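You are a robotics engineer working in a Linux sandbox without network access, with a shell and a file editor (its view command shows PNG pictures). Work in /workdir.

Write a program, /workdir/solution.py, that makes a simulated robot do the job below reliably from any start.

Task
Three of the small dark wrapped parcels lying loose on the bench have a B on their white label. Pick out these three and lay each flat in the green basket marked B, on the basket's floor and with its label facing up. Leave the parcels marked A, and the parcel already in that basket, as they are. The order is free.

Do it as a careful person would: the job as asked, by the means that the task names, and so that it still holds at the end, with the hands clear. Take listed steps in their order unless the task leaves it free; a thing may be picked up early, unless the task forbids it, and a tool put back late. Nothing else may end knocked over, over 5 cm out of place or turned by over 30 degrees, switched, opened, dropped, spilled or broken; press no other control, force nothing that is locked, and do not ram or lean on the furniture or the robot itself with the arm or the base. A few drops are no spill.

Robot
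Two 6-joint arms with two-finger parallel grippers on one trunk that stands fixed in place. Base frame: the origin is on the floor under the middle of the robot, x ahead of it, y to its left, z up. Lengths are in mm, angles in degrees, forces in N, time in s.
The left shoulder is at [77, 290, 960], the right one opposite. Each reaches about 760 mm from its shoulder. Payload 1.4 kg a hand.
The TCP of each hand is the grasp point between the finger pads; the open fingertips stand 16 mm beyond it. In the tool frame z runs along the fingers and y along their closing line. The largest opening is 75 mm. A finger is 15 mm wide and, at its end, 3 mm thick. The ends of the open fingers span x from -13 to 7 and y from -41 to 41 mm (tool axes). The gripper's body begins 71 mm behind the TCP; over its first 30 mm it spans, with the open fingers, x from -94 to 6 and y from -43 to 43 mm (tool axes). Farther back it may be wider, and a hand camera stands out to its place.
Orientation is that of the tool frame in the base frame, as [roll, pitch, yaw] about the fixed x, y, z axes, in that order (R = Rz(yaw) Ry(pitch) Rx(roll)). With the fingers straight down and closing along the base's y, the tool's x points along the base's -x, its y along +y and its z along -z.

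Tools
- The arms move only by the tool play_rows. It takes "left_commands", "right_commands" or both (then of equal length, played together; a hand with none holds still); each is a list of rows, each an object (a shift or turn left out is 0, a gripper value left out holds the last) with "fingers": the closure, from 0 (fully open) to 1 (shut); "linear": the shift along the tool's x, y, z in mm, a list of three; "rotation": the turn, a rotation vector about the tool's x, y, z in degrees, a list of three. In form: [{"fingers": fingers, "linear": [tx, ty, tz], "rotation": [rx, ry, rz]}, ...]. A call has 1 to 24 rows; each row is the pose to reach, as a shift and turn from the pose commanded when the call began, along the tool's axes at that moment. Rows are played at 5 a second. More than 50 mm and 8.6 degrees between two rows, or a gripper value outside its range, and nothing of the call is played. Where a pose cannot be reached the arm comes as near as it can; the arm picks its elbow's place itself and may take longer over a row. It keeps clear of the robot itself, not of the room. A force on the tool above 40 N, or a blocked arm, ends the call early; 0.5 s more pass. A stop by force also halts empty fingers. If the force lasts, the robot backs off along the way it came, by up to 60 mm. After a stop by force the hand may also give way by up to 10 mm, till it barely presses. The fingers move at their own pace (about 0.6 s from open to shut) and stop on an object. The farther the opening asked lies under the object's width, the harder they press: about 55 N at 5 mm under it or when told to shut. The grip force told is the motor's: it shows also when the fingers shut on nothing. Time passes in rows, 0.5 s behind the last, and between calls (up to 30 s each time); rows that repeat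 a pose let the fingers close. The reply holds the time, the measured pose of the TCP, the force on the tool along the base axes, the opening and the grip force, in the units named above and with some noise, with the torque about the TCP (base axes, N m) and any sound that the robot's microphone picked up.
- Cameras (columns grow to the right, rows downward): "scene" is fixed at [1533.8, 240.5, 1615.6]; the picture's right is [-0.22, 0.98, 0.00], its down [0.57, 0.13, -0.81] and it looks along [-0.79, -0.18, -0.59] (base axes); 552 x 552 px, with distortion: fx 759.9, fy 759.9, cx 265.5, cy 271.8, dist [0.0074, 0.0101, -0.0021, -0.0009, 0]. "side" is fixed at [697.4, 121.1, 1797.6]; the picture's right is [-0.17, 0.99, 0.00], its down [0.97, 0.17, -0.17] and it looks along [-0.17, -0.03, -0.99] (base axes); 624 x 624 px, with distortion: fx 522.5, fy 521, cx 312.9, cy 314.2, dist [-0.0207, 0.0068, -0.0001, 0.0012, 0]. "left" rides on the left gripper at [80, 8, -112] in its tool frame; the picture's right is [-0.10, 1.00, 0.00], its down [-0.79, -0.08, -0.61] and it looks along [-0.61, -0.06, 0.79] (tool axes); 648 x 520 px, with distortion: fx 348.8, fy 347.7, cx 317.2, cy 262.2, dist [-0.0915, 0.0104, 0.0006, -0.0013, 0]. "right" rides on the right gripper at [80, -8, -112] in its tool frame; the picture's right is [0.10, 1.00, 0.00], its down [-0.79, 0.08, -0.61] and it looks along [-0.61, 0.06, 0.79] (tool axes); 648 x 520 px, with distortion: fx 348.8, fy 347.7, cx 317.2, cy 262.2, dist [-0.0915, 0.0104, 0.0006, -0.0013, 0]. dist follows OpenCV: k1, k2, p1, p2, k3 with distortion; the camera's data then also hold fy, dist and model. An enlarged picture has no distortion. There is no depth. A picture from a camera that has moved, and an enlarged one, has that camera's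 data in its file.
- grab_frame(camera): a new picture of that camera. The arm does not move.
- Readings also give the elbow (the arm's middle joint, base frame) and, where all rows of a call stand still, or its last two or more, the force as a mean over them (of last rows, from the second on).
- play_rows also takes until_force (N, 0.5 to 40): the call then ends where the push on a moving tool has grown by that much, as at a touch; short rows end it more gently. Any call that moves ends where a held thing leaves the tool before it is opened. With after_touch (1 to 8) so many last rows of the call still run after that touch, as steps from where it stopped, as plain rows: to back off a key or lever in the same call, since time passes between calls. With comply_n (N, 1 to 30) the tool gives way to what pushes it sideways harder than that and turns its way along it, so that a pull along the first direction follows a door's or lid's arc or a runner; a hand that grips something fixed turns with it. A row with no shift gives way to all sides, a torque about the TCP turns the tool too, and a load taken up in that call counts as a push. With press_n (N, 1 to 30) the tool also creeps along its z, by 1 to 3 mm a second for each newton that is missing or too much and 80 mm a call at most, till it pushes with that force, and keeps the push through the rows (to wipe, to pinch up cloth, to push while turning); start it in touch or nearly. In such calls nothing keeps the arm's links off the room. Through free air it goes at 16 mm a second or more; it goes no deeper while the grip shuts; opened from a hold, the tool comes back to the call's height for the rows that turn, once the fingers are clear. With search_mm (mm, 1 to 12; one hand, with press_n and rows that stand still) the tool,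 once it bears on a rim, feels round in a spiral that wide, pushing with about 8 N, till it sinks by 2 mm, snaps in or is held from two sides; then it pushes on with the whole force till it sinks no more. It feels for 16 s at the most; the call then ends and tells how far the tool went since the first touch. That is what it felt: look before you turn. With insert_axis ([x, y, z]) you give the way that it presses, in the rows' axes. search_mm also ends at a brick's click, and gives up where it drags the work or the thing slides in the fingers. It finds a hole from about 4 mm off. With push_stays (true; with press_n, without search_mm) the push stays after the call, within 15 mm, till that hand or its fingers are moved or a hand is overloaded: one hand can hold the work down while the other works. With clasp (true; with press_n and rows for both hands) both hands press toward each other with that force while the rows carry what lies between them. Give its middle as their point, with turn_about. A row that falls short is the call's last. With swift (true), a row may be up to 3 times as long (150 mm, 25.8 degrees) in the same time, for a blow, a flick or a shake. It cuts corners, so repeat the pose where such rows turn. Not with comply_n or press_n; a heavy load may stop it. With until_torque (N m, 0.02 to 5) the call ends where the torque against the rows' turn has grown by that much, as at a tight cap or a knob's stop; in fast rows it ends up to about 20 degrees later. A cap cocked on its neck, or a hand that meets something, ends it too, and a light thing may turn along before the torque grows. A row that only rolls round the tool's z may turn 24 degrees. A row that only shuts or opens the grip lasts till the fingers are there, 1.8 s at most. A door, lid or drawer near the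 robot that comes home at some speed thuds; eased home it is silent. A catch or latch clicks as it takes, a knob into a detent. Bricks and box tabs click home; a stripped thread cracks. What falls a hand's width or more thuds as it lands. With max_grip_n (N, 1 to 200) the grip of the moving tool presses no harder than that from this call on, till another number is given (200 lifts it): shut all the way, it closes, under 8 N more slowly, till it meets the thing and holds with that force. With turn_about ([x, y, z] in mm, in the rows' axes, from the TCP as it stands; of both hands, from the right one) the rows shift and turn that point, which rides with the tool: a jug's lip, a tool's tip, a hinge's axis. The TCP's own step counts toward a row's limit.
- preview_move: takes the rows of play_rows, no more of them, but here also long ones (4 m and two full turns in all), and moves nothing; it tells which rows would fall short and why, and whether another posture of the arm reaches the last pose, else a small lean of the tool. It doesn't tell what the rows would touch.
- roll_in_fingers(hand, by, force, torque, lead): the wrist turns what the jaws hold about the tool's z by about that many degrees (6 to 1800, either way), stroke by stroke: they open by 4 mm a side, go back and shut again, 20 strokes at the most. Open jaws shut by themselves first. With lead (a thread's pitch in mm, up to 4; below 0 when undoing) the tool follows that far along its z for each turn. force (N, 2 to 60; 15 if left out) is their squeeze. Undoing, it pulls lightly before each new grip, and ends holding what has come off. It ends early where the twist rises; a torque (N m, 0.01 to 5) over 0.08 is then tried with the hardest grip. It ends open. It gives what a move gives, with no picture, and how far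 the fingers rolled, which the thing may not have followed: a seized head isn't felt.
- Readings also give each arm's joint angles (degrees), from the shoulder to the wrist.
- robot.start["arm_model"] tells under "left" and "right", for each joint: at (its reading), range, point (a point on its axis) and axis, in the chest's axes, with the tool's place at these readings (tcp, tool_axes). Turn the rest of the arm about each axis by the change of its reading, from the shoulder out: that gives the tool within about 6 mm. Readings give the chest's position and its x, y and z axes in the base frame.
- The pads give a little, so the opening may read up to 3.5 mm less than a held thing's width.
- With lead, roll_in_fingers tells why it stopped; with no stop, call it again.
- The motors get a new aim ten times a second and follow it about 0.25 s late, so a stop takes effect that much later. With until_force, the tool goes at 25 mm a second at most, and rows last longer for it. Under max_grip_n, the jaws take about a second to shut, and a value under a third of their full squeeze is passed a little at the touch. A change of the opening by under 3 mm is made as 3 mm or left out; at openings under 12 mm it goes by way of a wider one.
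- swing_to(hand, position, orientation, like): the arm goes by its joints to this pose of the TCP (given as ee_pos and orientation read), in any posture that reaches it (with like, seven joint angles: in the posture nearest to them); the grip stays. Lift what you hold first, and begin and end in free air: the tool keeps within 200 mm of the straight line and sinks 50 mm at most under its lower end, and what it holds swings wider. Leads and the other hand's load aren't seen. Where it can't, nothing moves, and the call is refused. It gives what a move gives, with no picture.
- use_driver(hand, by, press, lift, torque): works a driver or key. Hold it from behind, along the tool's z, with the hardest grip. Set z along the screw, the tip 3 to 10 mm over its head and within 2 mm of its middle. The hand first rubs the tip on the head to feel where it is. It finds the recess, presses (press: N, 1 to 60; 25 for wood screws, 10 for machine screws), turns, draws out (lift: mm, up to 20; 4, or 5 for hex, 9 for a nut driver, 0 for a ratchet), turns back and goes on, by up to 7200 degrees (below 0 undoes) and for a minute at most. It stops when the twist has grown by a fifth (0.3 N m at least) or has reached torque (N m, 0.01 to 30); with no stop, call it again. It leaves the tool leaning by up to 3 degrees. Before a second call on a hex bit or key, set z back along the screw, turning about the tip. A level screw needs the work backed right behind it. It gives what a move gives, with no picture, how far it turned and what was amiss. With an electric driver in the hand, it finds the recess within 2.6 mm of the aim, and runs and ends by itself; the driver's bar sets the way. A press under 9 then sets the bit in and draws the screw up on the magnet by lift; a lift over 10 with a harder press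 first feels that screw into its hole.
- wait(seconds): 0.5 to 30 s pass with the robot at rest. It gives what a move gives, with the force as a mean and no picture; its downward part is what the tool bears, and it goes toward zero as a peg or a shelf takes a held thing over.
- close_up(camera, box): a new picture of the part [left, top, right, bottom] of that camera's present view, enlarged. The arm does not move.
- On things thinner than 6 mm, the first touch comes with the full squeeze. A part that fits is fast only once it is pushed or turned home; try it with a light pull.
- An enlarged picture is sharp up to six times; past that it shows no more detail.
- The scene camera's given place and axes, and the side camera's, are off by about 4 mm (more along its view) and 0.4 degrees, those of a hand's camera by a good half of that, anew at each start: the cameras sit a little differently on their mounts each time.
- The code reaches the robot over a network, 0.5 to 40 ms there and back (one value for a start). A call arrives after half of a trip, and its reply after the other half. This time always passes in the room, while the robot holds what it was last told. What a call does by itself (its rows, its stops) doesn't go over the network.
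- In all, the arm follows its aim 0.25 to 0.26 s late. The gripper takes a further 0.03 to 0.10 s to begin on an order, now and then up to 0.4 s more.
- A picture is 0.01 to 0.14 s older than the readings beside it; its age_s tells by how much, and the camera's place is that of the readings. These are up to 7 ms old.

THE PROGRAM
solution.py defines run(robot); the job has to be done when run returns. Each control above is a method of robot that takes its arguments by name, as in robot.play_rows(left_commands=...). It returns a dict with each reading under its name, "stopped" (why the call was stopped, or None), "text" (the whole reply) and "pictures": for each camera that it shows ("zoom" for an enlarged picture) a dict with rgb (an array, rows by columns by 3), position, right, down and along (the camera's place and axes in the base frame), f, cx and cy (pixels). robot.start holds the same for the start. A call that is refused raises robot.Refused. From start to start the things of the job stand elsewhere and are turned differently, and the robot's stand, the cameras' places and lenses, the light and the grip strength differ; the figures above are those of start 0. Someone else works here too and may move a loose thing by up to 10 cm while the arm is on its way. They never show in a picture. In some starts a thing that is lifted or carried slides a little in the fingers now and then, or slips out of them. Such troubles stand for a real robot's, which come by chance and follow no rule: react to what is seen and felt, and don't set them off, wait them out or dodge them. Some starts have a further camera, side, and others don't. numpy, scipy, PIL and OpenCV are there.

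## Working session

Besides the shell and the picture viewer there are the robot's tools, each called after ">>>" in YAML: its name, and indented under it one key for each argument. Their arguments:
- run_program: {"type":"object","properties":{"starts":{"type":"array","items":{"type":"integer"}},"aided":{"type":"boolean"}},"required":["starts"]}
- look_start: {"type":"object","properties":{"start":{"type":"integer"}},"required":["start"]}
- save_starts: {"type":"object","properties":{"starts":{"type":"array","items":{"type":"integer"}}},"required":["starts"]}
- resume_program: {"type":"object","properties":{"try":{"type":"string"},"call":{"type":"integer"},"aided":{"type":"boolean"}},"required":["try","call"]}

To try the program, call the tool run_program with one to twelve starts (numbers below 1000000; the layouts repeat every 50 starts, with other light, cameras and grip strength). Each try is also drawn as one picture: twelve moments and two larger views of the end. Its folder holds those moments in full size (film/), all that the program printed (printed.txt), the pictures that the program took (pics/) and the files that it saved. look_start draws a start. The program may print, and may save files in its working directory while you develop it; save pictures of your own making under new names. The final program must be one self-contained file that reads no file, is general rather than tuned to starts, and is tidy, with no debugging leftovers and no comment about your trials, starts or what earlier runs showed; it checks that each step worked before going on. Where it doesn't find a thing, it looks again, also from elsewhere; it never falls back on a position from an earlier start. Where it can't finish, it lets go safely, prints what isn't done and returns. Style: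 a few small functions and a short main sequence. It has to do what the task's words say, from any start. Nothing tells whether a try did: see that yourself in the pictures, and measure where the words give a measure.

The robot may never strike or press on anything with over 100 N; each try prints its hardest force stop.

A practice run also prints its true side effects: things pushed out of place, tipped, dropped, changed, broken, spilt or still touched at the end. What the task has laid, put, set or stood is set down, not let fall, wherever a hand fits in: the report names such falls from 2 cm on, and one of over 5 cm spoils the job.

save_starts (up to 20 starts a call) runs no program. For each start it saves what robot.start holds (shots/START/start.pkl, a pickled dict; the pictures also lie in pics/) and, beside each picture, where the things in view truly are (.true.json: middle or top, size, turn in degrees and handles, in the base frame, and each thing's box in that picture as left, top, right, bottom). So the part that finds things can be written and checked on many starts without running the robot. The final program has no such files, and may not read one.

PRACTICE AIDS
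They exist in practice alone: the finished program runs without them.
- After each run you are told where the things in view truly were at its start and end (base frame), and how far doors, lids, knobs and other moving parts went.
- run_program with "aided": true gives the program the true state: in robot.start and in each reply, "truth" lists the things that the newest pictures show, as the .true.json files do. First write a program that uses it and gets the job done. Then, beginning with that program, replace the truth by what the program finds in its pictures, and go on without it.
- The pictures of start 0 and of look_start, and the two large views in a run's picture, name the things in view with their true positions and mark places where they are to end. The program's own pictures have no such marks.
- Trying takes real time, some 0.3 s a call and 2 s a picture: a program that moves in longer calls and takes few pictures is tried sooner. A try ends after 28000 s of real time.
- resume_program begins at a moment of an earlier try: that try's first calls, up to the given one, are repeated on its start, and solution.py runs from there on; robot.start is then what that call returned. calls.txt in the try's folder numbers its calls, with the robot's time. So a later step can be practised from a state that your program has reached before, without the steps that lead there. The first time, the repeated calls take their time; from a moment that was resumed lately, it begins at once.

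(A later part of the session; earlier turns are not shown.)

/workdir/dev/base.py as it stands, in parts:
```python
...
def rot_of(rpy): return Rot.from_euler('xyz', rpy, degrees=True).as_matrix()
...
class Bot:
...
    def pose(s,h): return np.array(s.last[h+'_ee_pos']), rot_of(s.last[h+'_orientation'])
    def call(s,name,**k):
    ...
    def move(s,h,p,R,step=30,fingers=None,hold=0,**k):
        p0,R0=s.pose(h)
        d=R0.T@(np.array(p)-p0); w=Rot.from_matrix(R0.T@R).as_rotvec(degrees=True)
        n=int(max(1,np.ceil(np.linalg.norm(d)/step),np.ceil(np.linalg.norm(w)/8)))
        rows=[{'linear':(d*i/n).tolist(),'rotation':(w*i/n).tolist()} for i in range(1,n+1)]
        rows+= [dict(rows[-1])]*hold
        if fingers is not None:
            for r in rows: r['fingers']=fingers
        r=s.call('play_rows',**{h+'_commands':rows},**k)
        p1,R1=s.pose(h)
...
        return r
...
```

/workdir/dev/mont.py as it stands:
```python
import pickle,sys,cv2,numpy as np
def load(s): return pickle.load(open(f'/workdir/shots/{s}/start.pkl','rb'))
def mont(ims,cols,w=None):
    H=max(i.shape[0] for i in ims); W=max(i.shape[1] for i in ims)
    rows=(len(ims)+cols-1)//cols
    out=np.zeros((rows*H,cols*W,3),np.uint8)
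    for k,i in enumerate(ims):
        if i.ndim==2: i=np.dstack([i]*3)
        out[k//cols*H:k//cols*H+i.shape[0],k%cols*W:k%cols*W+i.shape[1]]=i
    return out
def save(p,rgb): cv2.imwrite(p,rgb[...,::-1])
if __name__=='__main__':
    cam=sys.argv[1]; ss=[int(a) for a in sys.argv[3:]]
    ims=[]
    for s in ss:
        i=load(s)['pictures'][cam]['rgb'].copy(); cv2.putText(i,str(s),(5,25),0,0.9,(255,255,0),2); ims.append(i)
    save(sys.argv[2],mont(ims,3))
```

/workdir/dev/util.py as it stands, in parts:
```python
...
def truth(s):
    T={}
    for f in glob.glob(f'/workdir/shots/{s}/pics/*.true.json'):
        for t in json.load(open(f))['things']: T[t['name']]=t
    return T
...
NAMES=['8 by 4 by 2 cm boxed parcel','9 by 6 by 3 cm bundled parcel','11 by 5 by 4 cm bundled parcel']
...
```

>>> run_program:
  starts: [2]
  aided: true

```text
start 2: the program ran to its end; ended at 44 s after 31 calls; force stops 0; side effects: none; picture: runs/005_start2/film.png
truly, at the start (base frame, mm): 8 by 4 by 2 cm boxed parcel middle [444.0, 211.0, 762.0], turned -153.0 degrees; basket middle [540.0, -20.0, 800.0], turned -90.0 degrees; 9 by 6 by 3 cm bundled parcel middle [505.0, 330.0, 767.0], turned 114.0 degrees; 11 by 5 by 4 cm bundled parcel middle [452.0, -324.0, 771.0], turned 155.0 degrees; unsealed soft mailer middle [470.0, 568.0, 765.0], turned -90.0 degrees; 13 by 7 by 5 cm bundled parcel middle [625.0, 16.0, 778.0], turned -90.0 degrees
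truly, at the end (base frame, mm): 8 by 4 by 2 cm boxed parcel middle [529.0, 249.0, 762.0], turned -154.0 degrees; basket middle [540.0, -20.0, 800.0], turned -90.0 degrees; 9 by 6 by 3 cm bundled parcel middle [486.0, 362.0, 767.0], turned 115.0 degrees; 11 by 5 by 4 cm bundled parcel middle [452.0, -324.0, 771.0], turned 155.0 degrees; unsealed soft mailer middle [470.0, 568.0, 765.0], turned -90.0 degrees; label printer print key middle [702.0, 550.0, 833.0], slid to -0.0 (shut 0.0, open 2.0); parcel counter clear key middle [699.0, 414.0, 781.0], slid to -0.0 (shut 0.0, open 2.0); parcel counter add key middle [699.0, 374.0, 781.0], slid to -0.0 (shut 0.0, open 2.0); parcel counter middle [715.0, 390.0, 765.0], turned -90.0 degrees; label printer power key middle [702.0, 630.0, 833.0], slid to -0.0 (shut 0.0, open 2.0); label printer middle [767.0, 590.0, 791.0], turned -90.0 degrees; label printer lid middle [817.0, 590.0, 841.0], turned to -0.0 degrees (shut 0.0, open 105.0); 13 by 7 by 5 cm bundled parcel middle [625.0, 16.0, 778.0], turned -90.0 degrees; top pedestal drawer middle [593.0, 550.0, 503.0], slid to 0.0 (shut 0.0, open 455.0)
truly, parts that move: parcel counter add key slides from 0 (shut) to 2 (open) mm: -0 at the start, -0 to -0 on the way, -0 at the end; parcel counter clear key slides from 0 (shut) to 2 (open) mm: -0 at the start, -0 to -0 on the way, -0 at the end; label printer print key slides from 0 (shut) to 2 (open) mm: -0 at the start, -0 to -0 on the way, -0 at the end; label printer power key slides from 0 (shut) to 2 (open) mm: -0 at the start, -0 to -0 on the way, -0 at the end; label printer lid turns from 0 (shut) to 105 (open) degrees: -0 at the start, -0 to -0 on the way, -0 at the end; top pedestal drawer slides from 0 (shut)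 to 455 (open) mm: 0 at the start, 0 to 0 on the way, 0 at the end; middle pedestal drawer slides from 0 (shut) to 455 (open) mm: 0 at the start, 0 to 0 on the way, 0 at the end
above [499.0, 330.8, 815.4] [179.8, 30.3, -179.9] F [1.7, 0.5, 1.4] w 0.0 46.0 None ([505.0, 330.0, 767.0], 114.0, 0)
touch [502.3, 330.7, 797.8] [179.8, 31.4, -179.9] F [0.0, 0.1, 0.2] w 0.0 45.9 stopped in row 8 (left hand): the force on the tool changed by as much as was asked; the commanded pose now lies on the row's line, as far along as the tool got ([511.0, 330.0, 767.0], 114.0, 0)
['time: 7.4', "left joints allow a turn about the tool's z of: [110.0, -120.0]", "stopped in row 8 (left hand): the force on the tool changed by as much as was asked; the commanded pose now lies on the row's line, as far along as the tool got"]
drag press5 [489.5, 329.8, 795.5] [179.5, 39.9, 179.7] F [4.4, -0.7, 5.1] w 0.0 45.7 None ([507.0, 329.0, 769.0], 114.0, 10)
drag plain [481.3, 364.2, 794.0] [-179.3, 38.8, 179.3] F [-4.8, -3.2, 7.8] w 0.0 45.7 None ([498.0, 361.0, 767.0], 113.0, 0)
up [453.8, 364.6, 818.8] [-179.3, 30.0, -179.6] F [-1.8, -0.4, -0.7] w 0.0 45.8 None ([486.0, 362.0, 767.0], 115.0, 0)
around [443.7, 210.7, 774.4] [-180.0, 10.1, -153.0] F [2.8, -0.5, 0.9] w 75.0 0.0 None ([529.0, 249.0, 762.0], -154.0, 0)
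shut [443.5, 210.6, 774.3] [-180.0, 10.1, -153.1] F [-1.0, 0.3, 1.1] w 0.0 0.1 None ([529.0, 249.0, 762.0], -154.0, 0)
lift [439.3, 212.1, 850.4] [179.1, 9.0, -153.3] F [-1.1, 0.9, -2.9] w 0.0 0.0 None ([529.0, 249.0, 762.0], -154.0, 0)
low [442.5, 211.8, 793.8] [-179.9, 9.9, -153.0] F [-6.7, 0.3, 1.7] w 0.0 0.0 None ([529.0, 249.0, 762.0], -154.0, 0)
down [444.4, 209.9, 766.0] [-179.9, 10.0, -153.1] F [1.6, -0.8, 0.9] w 0.0 0.1 stopped in row 10 (left hand): the force on the tool changed by as much as was asked; the commanded pose now lies on the row's line, as far along as the tool got ([529.0, 249.0, 762.0], -154.0, 0)
open [443.1, 205.3, 767.7] [-179.5, 9.5, -153.0] F [-0.3, -1.0, 1.0] w 56.2 0.1 None ([529.0, 249.0, 762.0], -154.0, 0)
off [439.6, 211.4, 891.5] [179.1, 9.1, -153.1] F [2.2, -1.0, -1.5] w 56.2 0.1 None ([529.0, 249.0, 762.0], -154.0, 0)
lean [558.9, 456.3, 837.1] [-179.9, 61.7, -169.9] F [1.1, 0.9, 1.0] w 0.0 3.4 None ([486.0, 362.0, 767.0], 115.0, 0)
camera down [557.7, 455.2, 780.0] [-179.9, 61.4, -169.9] F [0.4, 0.0, 0.4] w 0.0 3.1 stopped in row 16 (left hand): the force on the tool changed by as much as was asked; the commanded pose now lies on the row's line, as far along as the tool got ([486.0, 362.0, 767.0], 115.0, 0)
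[412.88247017 437.74094599 761.45102465]
```

```bash
cd /workdir
cat > dev/p0.py <<'E'
import numpy as np
from scipy.spatial.transform import Rotation
BENCH=750.
def spin(axis,deg):
    a=np.radians(deg); c,s=np.cos(a),np.sin(a); R=np.zeros(np.shape(a)+(3,3)); i,j=(axis+1)%3,(axis+2)%3
    R[...,axis,axis]=1; R[...,i,i]=R[...,j,j]=c; R[...,j,i]=s; R[...,i,j]=-s
    return R
def tool(yaw,lean,roll): return spin(2,yaw)@spin(0,roll)@spin(1,180-np.asarray(lean))
BASE={'left':np.array([60,300,960.]),'right':np.array([60,-300,960.])}
TOOL=np.array([44.3,0,166.3])
def fk(h,q):
    t=np.radians([q[1],q[1]+q[2]-13.77,q[1]+q[2]+q[3]]); L=np.array([264,252.3,74])
    R=spin(2,q[0])@spin(1,q[1]+q[2]+q[3])@spin(0,q[4])@spin(2,q[5])
    return BASE[h]+spin(2,q[0])@[20+L@np.sin(t),0,L@np.cos(t)]+R@TOOL,R
def ik(h,p,R):
    w=p-R@TOOL-BASE[h]; a1=np.degrees(np.arctan2(w[...,1],w[...,0])); M=spin(2,-a1)@R
    pitch=np.arctan2(M[...,0,2],M[...,2,2])%(2*np.pi)
    r=np.hypot(w[...,0],w[...,1])-20-74*np.sin(pitch); z=w[...,2]-74*np.cos(pitch)
    bend=np.arccos(np.clip((r*r+z*z-264**2-252.3**2)/(2*264*252.3),-1,1))
    a2=np.degrees(np.arctan2(r,z)-np.arctan2(252.3*np.sin(bend),264+252.3*np.cos(bend))); a3=np.degrees(bend)+13.77
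    return np.stack([a1,a2,a3,np.degrees(pitch)-a2-a3,-np.degrees(np.arcsin(M[...,1,2])),np.degrees(np.arctan2(M[...,1,0],M[...,1,1]))],-1)
def reach(h,p,R,m=0):
    q=ik(h,p,R); return (q[...,2]>34+m)&(q[...,2]<150)&(np.abs(q[...,3])<82-m)&(np.abs(q[...,4])<70)&(np.abs(q[...,5])<112-m)
def hand(w):
    P=[]
    for z,x0,t in[(16,-12,3),(0,-24,8),(-15,-35,13),(-30,-48,18),(-42,-62,23),(-54,-93,27),(-66,-93,27)]:
        for x in np.linspace(x0,5,2+int((5-x0)/24)):
            for s in(1,-1): P.append([x,s*(w/2+t),z,0])
    for z in(-72,-90):
        for x in np.linspace(-94,6,5):
            for y in np.linspace(-43,43,5):
                if x in(-94,6) or abs(y)==43: P.append([x,y,z,0])
    for x in np.linspace(0,70,6): P.append([x,4+x/20,-119,7])
    P+=[[86,8,-119,15],[-44,0,-115,30],[-44,0,-166,36]]
    return np.array(P,float)
def rrect(u,half,r):
    d=np.abs(u)-np.array(half)+r; return np.hypot(np.maximum(d[...,0],0),np.maximum(d[...,1],0))+np.minimum(np.maximum(d[...,0],d[...,1]),0)-r
def extr(h,v): return np.hypot(np.maximum(h,0),np.maximum(v,0))+np.minimum(np.maximum(h,v),0)
def basket_gap(P,B):
    u=P[...,:2]-B[:2]; z=P[...,2]
    return extr(np.maximum(-rrect(u,(140,103.5),16)+np.minimum(z-754,85)/6,rrect(u,(171,134.5),32)),z-847)
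def box_gap(P,b):
    x,y,yaw,L,W,top=b; u=(P[...,:2]-[x,y])@spin(2,yaw)[:2,:2]; return extr(rrect(u,(L/2,W/2),8),P[...,2]-top)
def clear(p,R,S,B,boxes,floor=False):
    P=p[:,None]+S[:,:3]@R.transpose(0,2,1); d=basket_gap(P,B)
    for b in boxes: d=np.minimum(d,box_gap(P,b))
    if floor: d=np.minimum(d,np.where(S[:,2]<-20,P[...,2]-754,99))
    return (d-S[:,3]).min(1)
def mesh(*a): return [m.ravel() for m in np.meshgrid(*a,indexing='ij')]
def tip_z(R,w): return (np.array([[x,s*w/2,16] for x in(-12,5) for s in(1,-1)])@R[...,2,:].T).min(0)
def lifted(h,p,R,z,tilt):
    az=np.degrees(np.arctan2(*(p-BASE[h]).T[1::-1])); Z=spin(2,az)
    return np.column_stack([p[:,:2],z]),Z@spin(1,-tilt)@Z.transpose(0,2,1)@R
def sweep(h,p,R,S,B,boxes,top=905):
    tilt=np.full(len(p),np.nan)
    for t in(24,20,16,12,8,4,0): tilt[reach(h,*lifted(h,p,R,np.full(len(p),top),np.full(len(p),t)),-3)]=t
    c=np.where(np.isnan(tilt),-99.,99.); tilt=np.nan_to_num(tilt)
    for f in np.linspace(0,.85,8):
        k=c>-5
        c[k]=np.minimum(c[k],clear(*lifted(h,p[k],R[k],p[k,2]+f*(top-p[k,2]),tilt[k]*f),S,B,boxes,f==0))
    return c
def body(L,W,H):
    return np.array([[x,y,z,0] for x,y in[(a*(L/2-3),b*(W/2-3)) for a in(1,-1) for b in(1,-1)]+[(a*L/4,b*W/2) for a in(1,0,-1) for b in(1,-1)]+[(L/2,0),(-L/2,0)] for z in (4,)])
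E
cat > dev/an1.py <<'E'
import sys; sys.path.insert(0,'dev')
from util import truth,NAMES,load,rot_of
from p0 import *
np.set_printoptions(suppress=True,precision=1,linewidth=200)
st=load(0)
for h in('left','right'): print(ik(h,np.array(st[h+'_ee_pos']),rot_of(st[h+'_orientation'])),st[h+'_joint angles'])
for s in range(30):
    T=truth(s); B=np.array(T['basket']['centre']); o=f'{s} {B[:2]}'
    for n in NAMES:
        t=T[n]; L,W,H=t['size']; h='left' if t['centre'][1]>B[1] else 'right'
        boxes=[(*T[m]['centre'][:2],T[m]['yaw'],*T[m]['size'][:2],T[m]['foot_top_z'][1]) for m in NAMES if m!=n]
        flip,lean,roll,skew,off=mesh([0,180],np.arange(-30,51,5),[-12,-6,0,6,12],[-12,0,12],[-14,0,14])
        R=tool(t['yaw']+flip+skew,lean,roll); w=min(75,W+22)
        p=np.array(t['centre'])+spin(2,t['yaw']+flip)[:,:,0]*off[:,None]; p[:,2]=750+H*.25-tip_z(R,w)
        k=reach(h,p,R); c=np.full(len(p),-99.); c[k]=sweep(h,p[k],R[k],hand(w),B,boxes)
        ok=c>8; pure=ok&(roll==0)&(skew==0)&(off==0)
        if pure.any(): o+=f' | pure {lean[pure].min()}..{lean[pure].max()}'
        elif ok.any(): i=np.argmin(np.where(ok,abs(roll)+abs(skew)+abs(off)/2,999)); o+=f' | SOME n={ok.sum()} {lean[ok].min()}..{lean[ok].max()} {roll[i],skew[i],off[i]}'.replace('np.int64','')
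        else: o+=f' | NONE reach={k.sum()} c={c.max():.0f}'
    print(o)
E
time python3 dev/an1.py
```

```text
[-29.5  12.8  89.8  77.3   0.5 -29.3] [29.6, 12.7, 0.0, 89.9, 77.3, 89.5, 29.3]
[41.8 12.1 90.7 76.9 -0.4 41.7] [41.9, 12.0, 0.0, 90.8, 76.9, 89.6, 41.7]
0 [640. -20.] | pure -5..50 | SOME n=9 40..50 ((-6), (-12), (0)) | pure -15..50
1 [590. -20.] | pure -25..40 | pure 0..50 | pure 30..50
2 [540. -20.] | pure -20..50 | pure -30..50 | pure -20..50
3 [640.  30.] | pure -30..50 | NONE reach=0 c=-99 | pure -5..50
4 [640.  30.] | pure -30..50 | pure 15..50 | pure -30..50
5 [540. -70.] | pure -30..45 | pure 30..50 | pure -20..50
6 [540.  30.] | pure -30..50 | pure 10..50 | pure -20..50
7 [640. -70.] | NONE reach=455 c=1 | SOME n=15 0..25 ((-12), (0), (0)) | pure -25..50
8 [640. -70.] | pure -20..50 | pure 15..50 | pure 5..50
9 [640. -20.] | pure -30..50 | NONE reach=0 c=-99 | pure -30..45
10 [640. -70.] | pure -5..50 | NONE reach=0 c=-99 | pure 25..50
11 [640. -70.] | pure -30..50 | SOME n=222 -30..50 ((-6), (0), (0)) | pure -30..50
12 [540.  30.] | pure -20..15 | pure -5..50 | pure -30..50
13 [540. -70.] | pure 40..50 | pure 15..45 | pure 20..50
14 [590. -20.] | pure -30..50 | pure -30..50 | pure -30..50
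15 [590.  30.] | pure 5..50 | pure -25..45 | pure -30..50
16 [590. -70.] | pure -30..50 | SOME n=296 -30..50 ((-12), (0), (0)) | pure 0..15
17 [590.  30.] | pure 30..50 | SOME n=25 20..50 ((-12), (0), (0)) | pure -30..50
18 [640. -20.] | pure 10..50 | SOME n=25 40..50 ((6), (0), (0)) | pure -30..50
19 [540. -70.] | pure -30..50 | NONE reach=176 c=2 | pure -30..50
20 [540. -20.] | pure -30..35 | pure -30..50 | pure -30..50
21 [540. -20.] | pure -30..50 | pure 15..50 | pure -30..50
22 [540. -20.] | pure 20..35 | pure 25..50 | SOME n=67 5..50 ((6), (0), (0))
23 [640. -70.] | pure -30..50 | pure 25..50 | SOME n=212 -30..50 ((-6), (0), (0))
24 [590. -20.] | pure 25..45 | pure -30..50 | pure -15..50
25 [540. -70.] | pure -30..35 | SOME n=271 -30..50 ((-6), (0), (0)) | pure -30..40
26 [540. -20.] | pure 25..50 | pure -15..50 | SOME n=75 10..50 ((6), (0), (0))
27 [540. -20.] | pure -30..35 | pure 40..50 | pure -30..50
28 [540. -20.] | pure -10..0 | pure 10..50 | NONE reach=420 c=-6
29 [540. -20.] | pure -10..50 | pure -30..50 | pure 35..50
real	0m7.245s
user	0m6.563s
sys	0m0.769s
```

```bash
cd /workdir && ls -R dev src | head -50 && cat dev/p0.py
```

```text
dev:
an1.py
base.py
basket_m.pkl
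err.py
err2.py
err3.py
err4.py
err5.py
errs.pkl
fit5.pkl
kin.py
mont.py
p0.py
util.py
v0.py

src:
import numpy as np
from scipy.spatial.transform import Rotation
BENCH=750.
def spin(axis,deg):
    a=np.radians(deg); c,s=np.cos(a),np.sin(a); R=np.zeros(np.shape(a)+(3,3)); i,j=(axis+1)%3,(axis+2)%3
    R[...,axis,axis]=1; R[...,i,i]=R[...,j,j]=c; R[...,j,i]=s; R[...,i,j]=-s
    return R
def tool(yaw,lean,roll): return spin(2,yaw)@spin(0,roll)@spin(1,180-np.asarray(lean))
BASE={'left':np.array([60,300,960.]),'right':np.array([60,-300,960.])}
TOOL=np.array([44.3,0,166.3])
def fk(h,q):
    t=np.radians([q[1],q[1]+q[2]-13.77,q[1]+q[2]+q[3]]); L=np.array([264,252.3,74])
    R=spin(2,q[0])@spin(1,q[1]+q[2]+q[3])@spin(0,q[4])@spin(2,q[5])
    return BASE[h]+spin(2,q[0])@[20+L@np.sin(t),0,L@np.cos(t)]+R@TOOL,R
def ik(h,p,R):
    w=p-R@TOOL-BASE[h]; a1=np.degrees(np.arctan2(w[...,1],w[...,0])); M=spin(2,-a1)@R
    pitch=np.arctan2(M[...,0,2],M[...,2,2])%(2*np.pi)
    r=np.hypot(w[...,0],w[...,1])-20-74*np.sin(pitch); z=w[...,2]-74*np.cos(pitch)
    bend=np.arccos(np.clip((r*r+z*z-264**2-252.3**2)/(2*264*252.3),-1,1))
    a2=np.degrees(np.arctan2(r,z)-np.arctan2(252.3*np.sin(bend),264+252.3*np.cos(bend))); a3=np.degrees(bend)+13.77
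    return np.stack([a1,a2,a3,np.degrees(pitch)-a2-a3,-np.degrees(np.arcsin(M[...,1,2])),np.degrees(np.arctan2(M[...,1,0],M[...,1,1]))],-1)
def reach(h,p,R,m=0):
    q=ik(h,p,R); return (q[...,2]>34+m)&(q[...,2]<150)&(np.abs(q[...,3])<82-m)&(np.abs(q[...,4])<70)&(np.abs(q[...,5])<112-m)
def hand(w):
    P=[]
    for z,x0,t in[(16,-12,3),(0,-24,8),(-15,-35,13),(-30,-48,18),(-42,-62,23),(-54,-93,27),(-66,-93,27)]:
        for x in np.linspace(x0,5,2+int((5-x0)/24)):
            for s in(1,-1): P.append([x,s*(w/2+t),z,0])
    for z in(-72,-90):
        for x in np.linspace(-94,6,5):
            for y in np.linspace(-43,43,5):
                if x in(-94,6) or abs(y)==43: P.append([x,y,z,0])
    for x in np.linspace(0,70,6): P.append([x,4+x/20,-119,7])
    P+=[[86,8,-119,15],[-44,0,-115,30],[-44,0,-166,36]]
    return np.array(P,float)
def rrect(u,half,r):
    d=np.abs(u)-np.array(half)+r; return np.hypot(np.maximum(d[...,0],0),np.maximum(d[...,1],0))+np.minimum(np.maximum(d[...,0],d[...,1]),0)-r
def extr(h,v): return np.hypot(np.maximum(h,0),np.maximum(v,0))+np.minimum(np.maximum(h,v),0)
def basket_gap(P,B):
    u=P[...,:2]-B[:2]; z=P[...,2]
    return extr(np.maximum(-rrect(u,(140,103.5),16)+np.minimum(z-754,85)/6,rrect(u,(171,134.5),32)),z-847)
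def box_gap(P,b):
    x,y,yaw,L,W,top=b; u=(P[...,:2]-[x,y])@spin(2,yaw)[:2,:2]; return extr(rrect(u,(L/2,W/2),8),P[...,2]-top)
def clear(p,R,S,B,boxes,floor=False):
    P=p[:,None]+S[:,:3]@R.transpose(0,2,1); d=basket_gap(P,B)
    for b in boxes: d=np.minimum(d,box_gap(P,b))
    if floor: d=np.minimum(d,np.where(S[:,2]<-20,P[...,2]-754,99))
    return (d-S[:,3]).min(1)
def mesh(*a): return [m.ravel() for m in np.meshgrid(*a,indexing='ij')]
def tip_z(R,w): return (np.array([[x,s*w/2,16] for x in(-12,5) for s in(1,-1)])@R[...,2,:].T).min(0)
def lifted(h,p,R,z,tilt):
    az=np.degrees(np.arctan2(*(p-BASE[h]).T[1::-1])); Z=spin(2,az)
    return np.column_stack([p[:,:2],z]),Z@spin(1,-tilt)@Z.transpose(0,2,1)@R
def sweep(h,p,R,S,B,boxes,top=905):
    tilt=np.full(len(p),np.nan)
    for t in(24,20,16,12,8,4,0): tilt[reach(h,*lifted(h,p,R,np.full(len(p),top),np.full(len(p),t)),-3)]=t
    c=np.where(np.isnan(tilt),-99.,99.); tilt=np.nan_to_num(tilt)
    for f in np.linspace(0,.85,8):
        k=c>-5
        c[k]=np.minimum(c[k],clear(*lifted(h,p[k],R[k],p[k,2]+f*(top-p[k,2]),tilt[k]*f),S,B,boxes,f==0))
    return c
def body(L,W,H):
    return np.array([[x,y,z,0] for x,y in[(a*(L/2-3),b*(W/2-3)) for a in(1,-1) for b in(1,-1)]+[(a*L/4,b*W/2) for a in(1,0,-1) for b in(1,-1)]+[(L/2,0),(-L/2,0)] for z in (4,)])
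```

```bash
cd /workdir && cat dev/v0.py && cat dev/util.py && cat dev/base.py && cat dev/mont.py
```

```text
import numpy as np, cv2
from scipy.optimize import least_squares
from scipy.spatial.transform import Rotation
from scipy.ndimage import map_coordinates
BENCH=750.
def turn(v): return Rotation.from_rotvec(v,degrees=True).as_matrix()
def unit(v): return v/np.linalg.norm(v,axis=-1,keepdims=True)
class View:
    def __init__(s,pic):
        s.K=np.array([[pic['f'],0,pic['cx']],[0,pic.get('fy',pic['f']),pic['cy']],[0,0,1.]])
        s.rgb=pic['rgb']
        if 'dist' in pic: s.rgb=cv2.undistort(s.rgb,s.K,np.array(pic['dist'],float))
        s.grey=cv2.cvtColor(s.rgb,cv2.COLOR_RGB2GRAY).astype(np.float32)
        s.p=np.array(pic['position'],float); s.R=np.column_stack([pic['right'],pic['down'],pic['along']])
        r,g,b=cv2.GaussianBlur(s.rgb,(0,0),0.8).astype(np.float32).transpose(2,0,1)
        s.green=(g-np.maximum(r,b))/(g+12)
    def project(s,P):
        q=(np.asarray(P)-s.p)@s.R@s.K.T
        return q[...,:2]/np.maximum(q[...,2:],1)
    def rays(s,px):
        px=np.asarray(px,float)
        return np.concatenate([px,np.ones(px.shape[:-1]+(1,))],-1)@np.linalg.inv(s.K).T@s.R.T
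    def cast(s,px,z):
        d=s.rays(px); return s.p+d*(z-s.p[2])/np.minimum(d[...,2:],-1e-3)
def sample(im,px): return map_coordinates(im,[px[...,1],px[...,0]],order=1,mode='nearest')
def sharpen_quad(grey,q):
    lines=[]; good=[]
    white=np.percentile(sample(grey,q.mean(0)+np.linspace(.2,.8,6)[:,None,None]*(np.vstack([q,(q+np.roll(q,1,0))/2])-q.mean(0))),65)
    for a,b in zip(q,np.roll(q,-1,0)):
        n=unit(np.array([b[1]-a[1],a[0]-b[0]])); n*=np.sign(n@(a-q.mean(0)))
        w=2.5+0.03*np.linalg.norm(b-a)
        t=np.linspace(-w,w,25); P=np.linspace(a,b,26)[2:-2]
        prof=sample(grey,P[:,None]+t[:,None]*n)
        ok=(prof[:,-8:].min(1)<0.62*white)&(prof[:,:6].max(1)>0.85*white)
        if ok.sum()<5: return q,0
        d=np.clip(-np.diff(prof,axis=1),0,None); d=np.clip(d-0.5*d.max(1,keepdims=True),0,None)+1e-9
        E=P+((d*(t[1:]+t[:-1])/2).sum(1)/d.sum(1))[:,None]*n
        vx,vy,x,y=cv2.fitLine(E[ok].astype(np.float32),cv2.DIST_HUBER,0.4,0.01,0.01).ravel()
        lines.append(np.array([vy,-vx,vx*y-vy*x]))
        good.append(np.mean(ok&(np.abs(E@lines[-1][:2]+lines[-1][2])<0.25*w)))
    c=np.cross(np.roll(lines,1,0),lines)
    return c[:,:2]/(c[:,2:]+1e-12),(min(good)+np.mean(good))/2
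def find_labels(v,z=783):
    g=cv2.GaussianBlur(v.grey,(0,0),0.6); out=[]
    for th in np.geomspace(55,215,14):
        cs,hier=cv2.findContours((g>th).astype(np.uint8),cv2.RETR_CCOMP,cv2.CHAIN_APPROX_SIMPLE)
        for c,h in zip(cs,hier[0] if cs else []):
            A=cv2.contourArea(c)
            if h[3]>=0 or A<60 or A>0.3*g.size: continue
            hull=cv2.convexHull(c); Ah=cv2.contourArea(hull)
            if A<0.65*Ah or len(hull)<4: continue
            q=cv2.approxPolyN(hull,4).reshape(-1,2).astype(float)
            if len(q)!=4 or Ah<0.88*cv2.contourArea(q.astype(np.float32)): continue
            P=v.cast(q,z); e=np.linalg.norm(P-np.roll(P,1,0),axis=1)
            if e.min()<12 or e.max()>110: continue
            q,good=sharpen_quad(v.grey,q)
            if good>0.3: q,good=sharpen_quad(v.grey,q)
            if good>0.55: out.append((good,q))
    keep=[]
    for good,q in sorted(out,key=lambda o:-o[0]):
        if all(cv2.pointPolygonTest(k.astype(np.float32),q.mean(0),False)<0 for k in keep): keep.append(q)
    return keep
def ring(a,b,r,z,n=7):
    t=np.radians((np.arange(4)[:,None]*90+np.linspace(0,90,n)).ravel()); k=np.repeat([[1,1],[-1,1],[-1,-1],[1,-1]],n,0)
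    return np.column_stack([k*[a-r,b-r]+r*np.column_stack([np.cos(t),np.sin(t)]),np.full(len(t),z)])
BASKET=np.vstack([ring(141.5,105.5,17,750.5),ring(168,132,33,838),ring(168,132,33,843),ring(165.5,129.5,31,847.5),ring(161,125,27,849.5)])
def outline_gap(v,model,px):
    """signed distance (px) of pixels from the convex outline of model points"""
    d=(model-v.p)@v.R; u=v.project(model[d[:,2]>15])
    H=u[cv2.convexHull(u.astype(np.float32),returnPoints=False).ravel()]
    e=np.roll(H,-1,0)-H; n=unit(np.column_stack([e[:,1],-e[:,0]]))
    return (px@n.T-(H*n).sum(1)).max(1)
def basket_edge(v):
    m=(v.green>0.13).astype(np.uint8); m=cv2.morphologyEx(m,cv2.MORPH_OPEN,np.ones((3,3),np.uint8))
    cs,_=cv2.findContours(m,cv2.RETR_EXTERNAL,cv2.CHAIN_APPROX_NONE)
    cs=[c[:,0] for c in cs if cv2.contourArea(c)>400]
    if not cs: return np.zeros((0,2))
    P=np.vstack(cs)[::4].astype(float); H,W=m.shape
    s=cv2.GaussianBlur(m.astype(np.float32),(0,0),2); n=-unit(np.column_stack([sample(cv2.Sobel(s,-1,1,0),P),sample(cv2.Sobel(s,-1,0,1),P)])+1e-9)
    lit=np.median(v.grey[m>0])
    ok=(P.min(1)>5)&(P[:,0]<W-6)&(P[:,1]<H-6)&(sample(v.grey,P+4*n)>0.9*lit)&(sample(v.green,P+9*n)<0.1)
    return P[ok]
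import sys,json,glob,os; sys.path.insert(0,'/workdir/dev')
from mont import *
from base import *
from scipy.optimize import least_squares
np.set_printoptions(suppress=True,precision=1,linewidth=200)
def proj(c,P):
    d=np.asarray(P,float)-c['position']; z=d@c['along']; x=d@c['right']/z; y=d@c['down']/z
    if 'dist' in c:
        k1,k2,p1,p2,k3=c['dist']; r=x*x+y*y; g=1+k1*r+k2*r*r+k3*r**3
        x,y=x*g+2*p1*x*y+p2*(r+2*x*x), y*g+p1*(r+2*y*y)+2*p2*x*y
    return np.stack([c['cx']+c['f']*x,c['cy']+c.get('fy',c['f'])*y],-1)
def corners(t):
    s=np.array([[i,j,k] for i in(-.5,.5) for j in(-.5,.5) for k in(-.5,.5)])*t['size']
    return s@rv([0,0,t['yaw']]).T+t['centre']
def moved(c,x,about):
    R=rv(x[3:]); c=dict(c); c['position']=about+R@(c['position']-about)+x[:3]
    for k in('right','down','along'): c[k]=R@c[k]
    return c
def pose_err(c,things,about):
    H,W=c['rgb'].shape[:2]
    things=[t for t in things if 'size' in t and 'box' in t and t['tilt']==0 and ((corners(t)-c['position'])@c['along']).min()>40]
    def res(x):
        cc=moved(c,x,about); o=[]
        for t in things:
            u=proj(cc,corners(t)); b=np.r_[u.min(0),u.max(0)]; B=np.array(t['box'])
            if B[0]>1 and B[1]>1 and B[2]<W-2 and B[3]<H-2: o+=list(b-B)
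        return np.r_[o,x[:3]/30,x[3:]/20]
    r=least_squares(res,np.zeros(6),loss='soft_l1')
    return r.x,np.sqrt(np.mean(r.fun[:-6]**2)) if len(r.fun)>6 else 0,(len(r.fun)-6)//4
def truth(s):
    T={}
    for f in glob.glob(f'/workdir/shots/{s}/pics/*.true.json'):
        for t in json.load(open(f))['things']: T[t['name']]=t
    return T
EDG=[(a,b) for a in range(8) for b in range(a) if bin(a^b).count('1')==1]
def draw_box(im,c,t,col=(255,0,255)):
    C=corners(t)
    for a,b in EDG:
        P=np.linspace(C[a],C[b],8); d=P-c['position']; z=d@c['along']
        if z.min()<10 or (np.linalg.norm(d,axis=1)/z).max()>1.9: continue
        cv2.polylines(im,[np.int32(proj(c,P)*8)],False,col,1,cv2.LINE_AA,3)
def gam(i,g=0.7): return (255*(i/255.)**g).astype(np.uint8)
NAMES=['8 by 4 by 2 cm boxed parcel','9 by 6 by 3 cm bundled parcel','11 by 5 by 4 cm bundled parcel']
def ortho(c,centre,yaw,half,res):
    u,v=np.meshgrid(np.arange(-half[0],half[0],res),-np.arange(-half[1],half[1],res))
    P=np.stack([u,v,0*u],-1)@rv([0,0,yaw]).T+centre
    m=proj(c,P).astype(np.float32)
    return cv2.remap(c['rgb'],m[...,0],m[...,1],cv2.INTER_LINEAR)
def grid(im,res,step):
    im=im.copy(); H,W=im.shape[:2]
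    o=im.copy()
    for k in range(-40,41):
        col=(255,0,0) if k%5==0 else (255,255,0)
        cv2.line(o,(int(W/2+k*step/res),0),(int(W/2+k*step/res),H),col,1); cv2.line(o,(0,int(H/2+k*step/res)),(W,int(H/2+k*step/res)),col,1)
    return cv2.addWeighted(im,.7,o,.3,0)
import pickle, time
import numpy as np, cv2
from scipy.spatial.transform import Rotation as Rot

def rot_of(rpy): return Rot.from_euler('xyz', rpy, degrees=True).as_matrix()
def rpy_of(R): return Rot.from_matrix(R).as_euler('xyz', degrees=True)
def rv(v): return Rot.from_rotvec(v, degrees=True).as_matrix()
DOWN = np.diag([-1., 1, -1])
def tool(yaw, lean=0, roll=0): return rv([0,0,yaw]) @ rv([0,-lean,0]) @ rv([roll,0,0]) @ DOWN
class Bot:
    def __init__(s, robot): s.r=robot; s.last=robot.start; s.log=[]; s.loud=False
    def pose(s,h): return np.array(s.last[h+'_ee_pos']), rot_of(s.last[h+'_orientation'])
    def call(s,name,**k):
        r=getattr(s.r,name)(**k)
        if 'left_ee_pos' in r or 'right_ee_pos' in r: s.last={**s.last,**r}
        s.log.append((name,k,r))
        return r
    def move(s,h,p,R,step=30,fingers=None,hold=0,**k):
        p0,R0=s.pose(h)
        d=R0.T@(np.array(p)-p0); w=Rot.from_matrix(R0.T@R).as_rotvec(degrees=True)
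        n=int(max(1,np.ceil(np.linalg.norm(d)/step),np.ceil(np.linalg.norm(w)/8)))
        rows=[{'linear':(d*i/n).tolist(),'rotation':(w*i/n).tolist()} for i in range(1,n+1)]
        rows+= [dict(rows[-1])]*hold
        if fingers is not None:
            for r in rows: r['fingers']=fingers
        r=s.call('play_rows',**{h+'_commands':rows},**k)
        p1,R1=s.pose(h)
        if s.loud: print('move',h,np.round(p),'err',(p1-p).round(1),Rot.from_matrix(R1@R.T).as_rotvec(degrees=True).round(1),'F',r[h+'_ft_force'],'q',r[h+'_joint angles'],r['stopped'],r['time'])
        return r
    def zoom(s,cam,p,half):
        c=s.r.start['pictures'][cam]; d=np.array(p)-c['position']; z=d@c['along']
        u=c['cx']+c['f']*(d@c['right'])/z; v=c['cy']+c['f']*(d@c['down'])/z; k=half*c['f']/z
        H,W=c['rgb'].shape[:2]
        return s.call('close_up',camera=cam,box=[int(max(0,u-k)),int(max(0,v-k)),int(min(W,u+k)),int(min(H,v+k))])
    def dump(s): pickle.dump((s.r.start,s.log),open('log.pkl','wb'))
import pickle,sys,cv2,numpy as np
def load(s): return pickle.load(open(f'/workdir/shots/{s}/start.pkl','rb'))
def mont(ims,cols,w=None):
    H=max(i.shape[0] for i in ims); W=max(i.shape[1] for i in ims)
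    rows=(len(ims)+cols-1)//cols
    out=np.zeros((rows*H,cols*W,3),np.uint8)
    for k,i in enumerate(ims):
        if i.ndim==2: i=np.dstack([i]*3)
        out[k//cols*H:k//cols*H+i.shape[0],k%cols*W:k%cols*W+i.shape[1]]=i
    return out
def save(p,rgb): cv2.imwrite(p,rgb[...,::-1])
if __name__=='__main__':
    cam=sys.argv[1]; ss=[int(a) for a in sys.argv[3:]]
    ims=[]
    for s in ss:
        i=load(s)['pictures'][cam]['rgb'].copy(); cv2.putText(i,str(s),(5,25),0,0.9,(255,255,0),2); ims.append(i)
    save(sys.argv[2],mont(ims,3))
```

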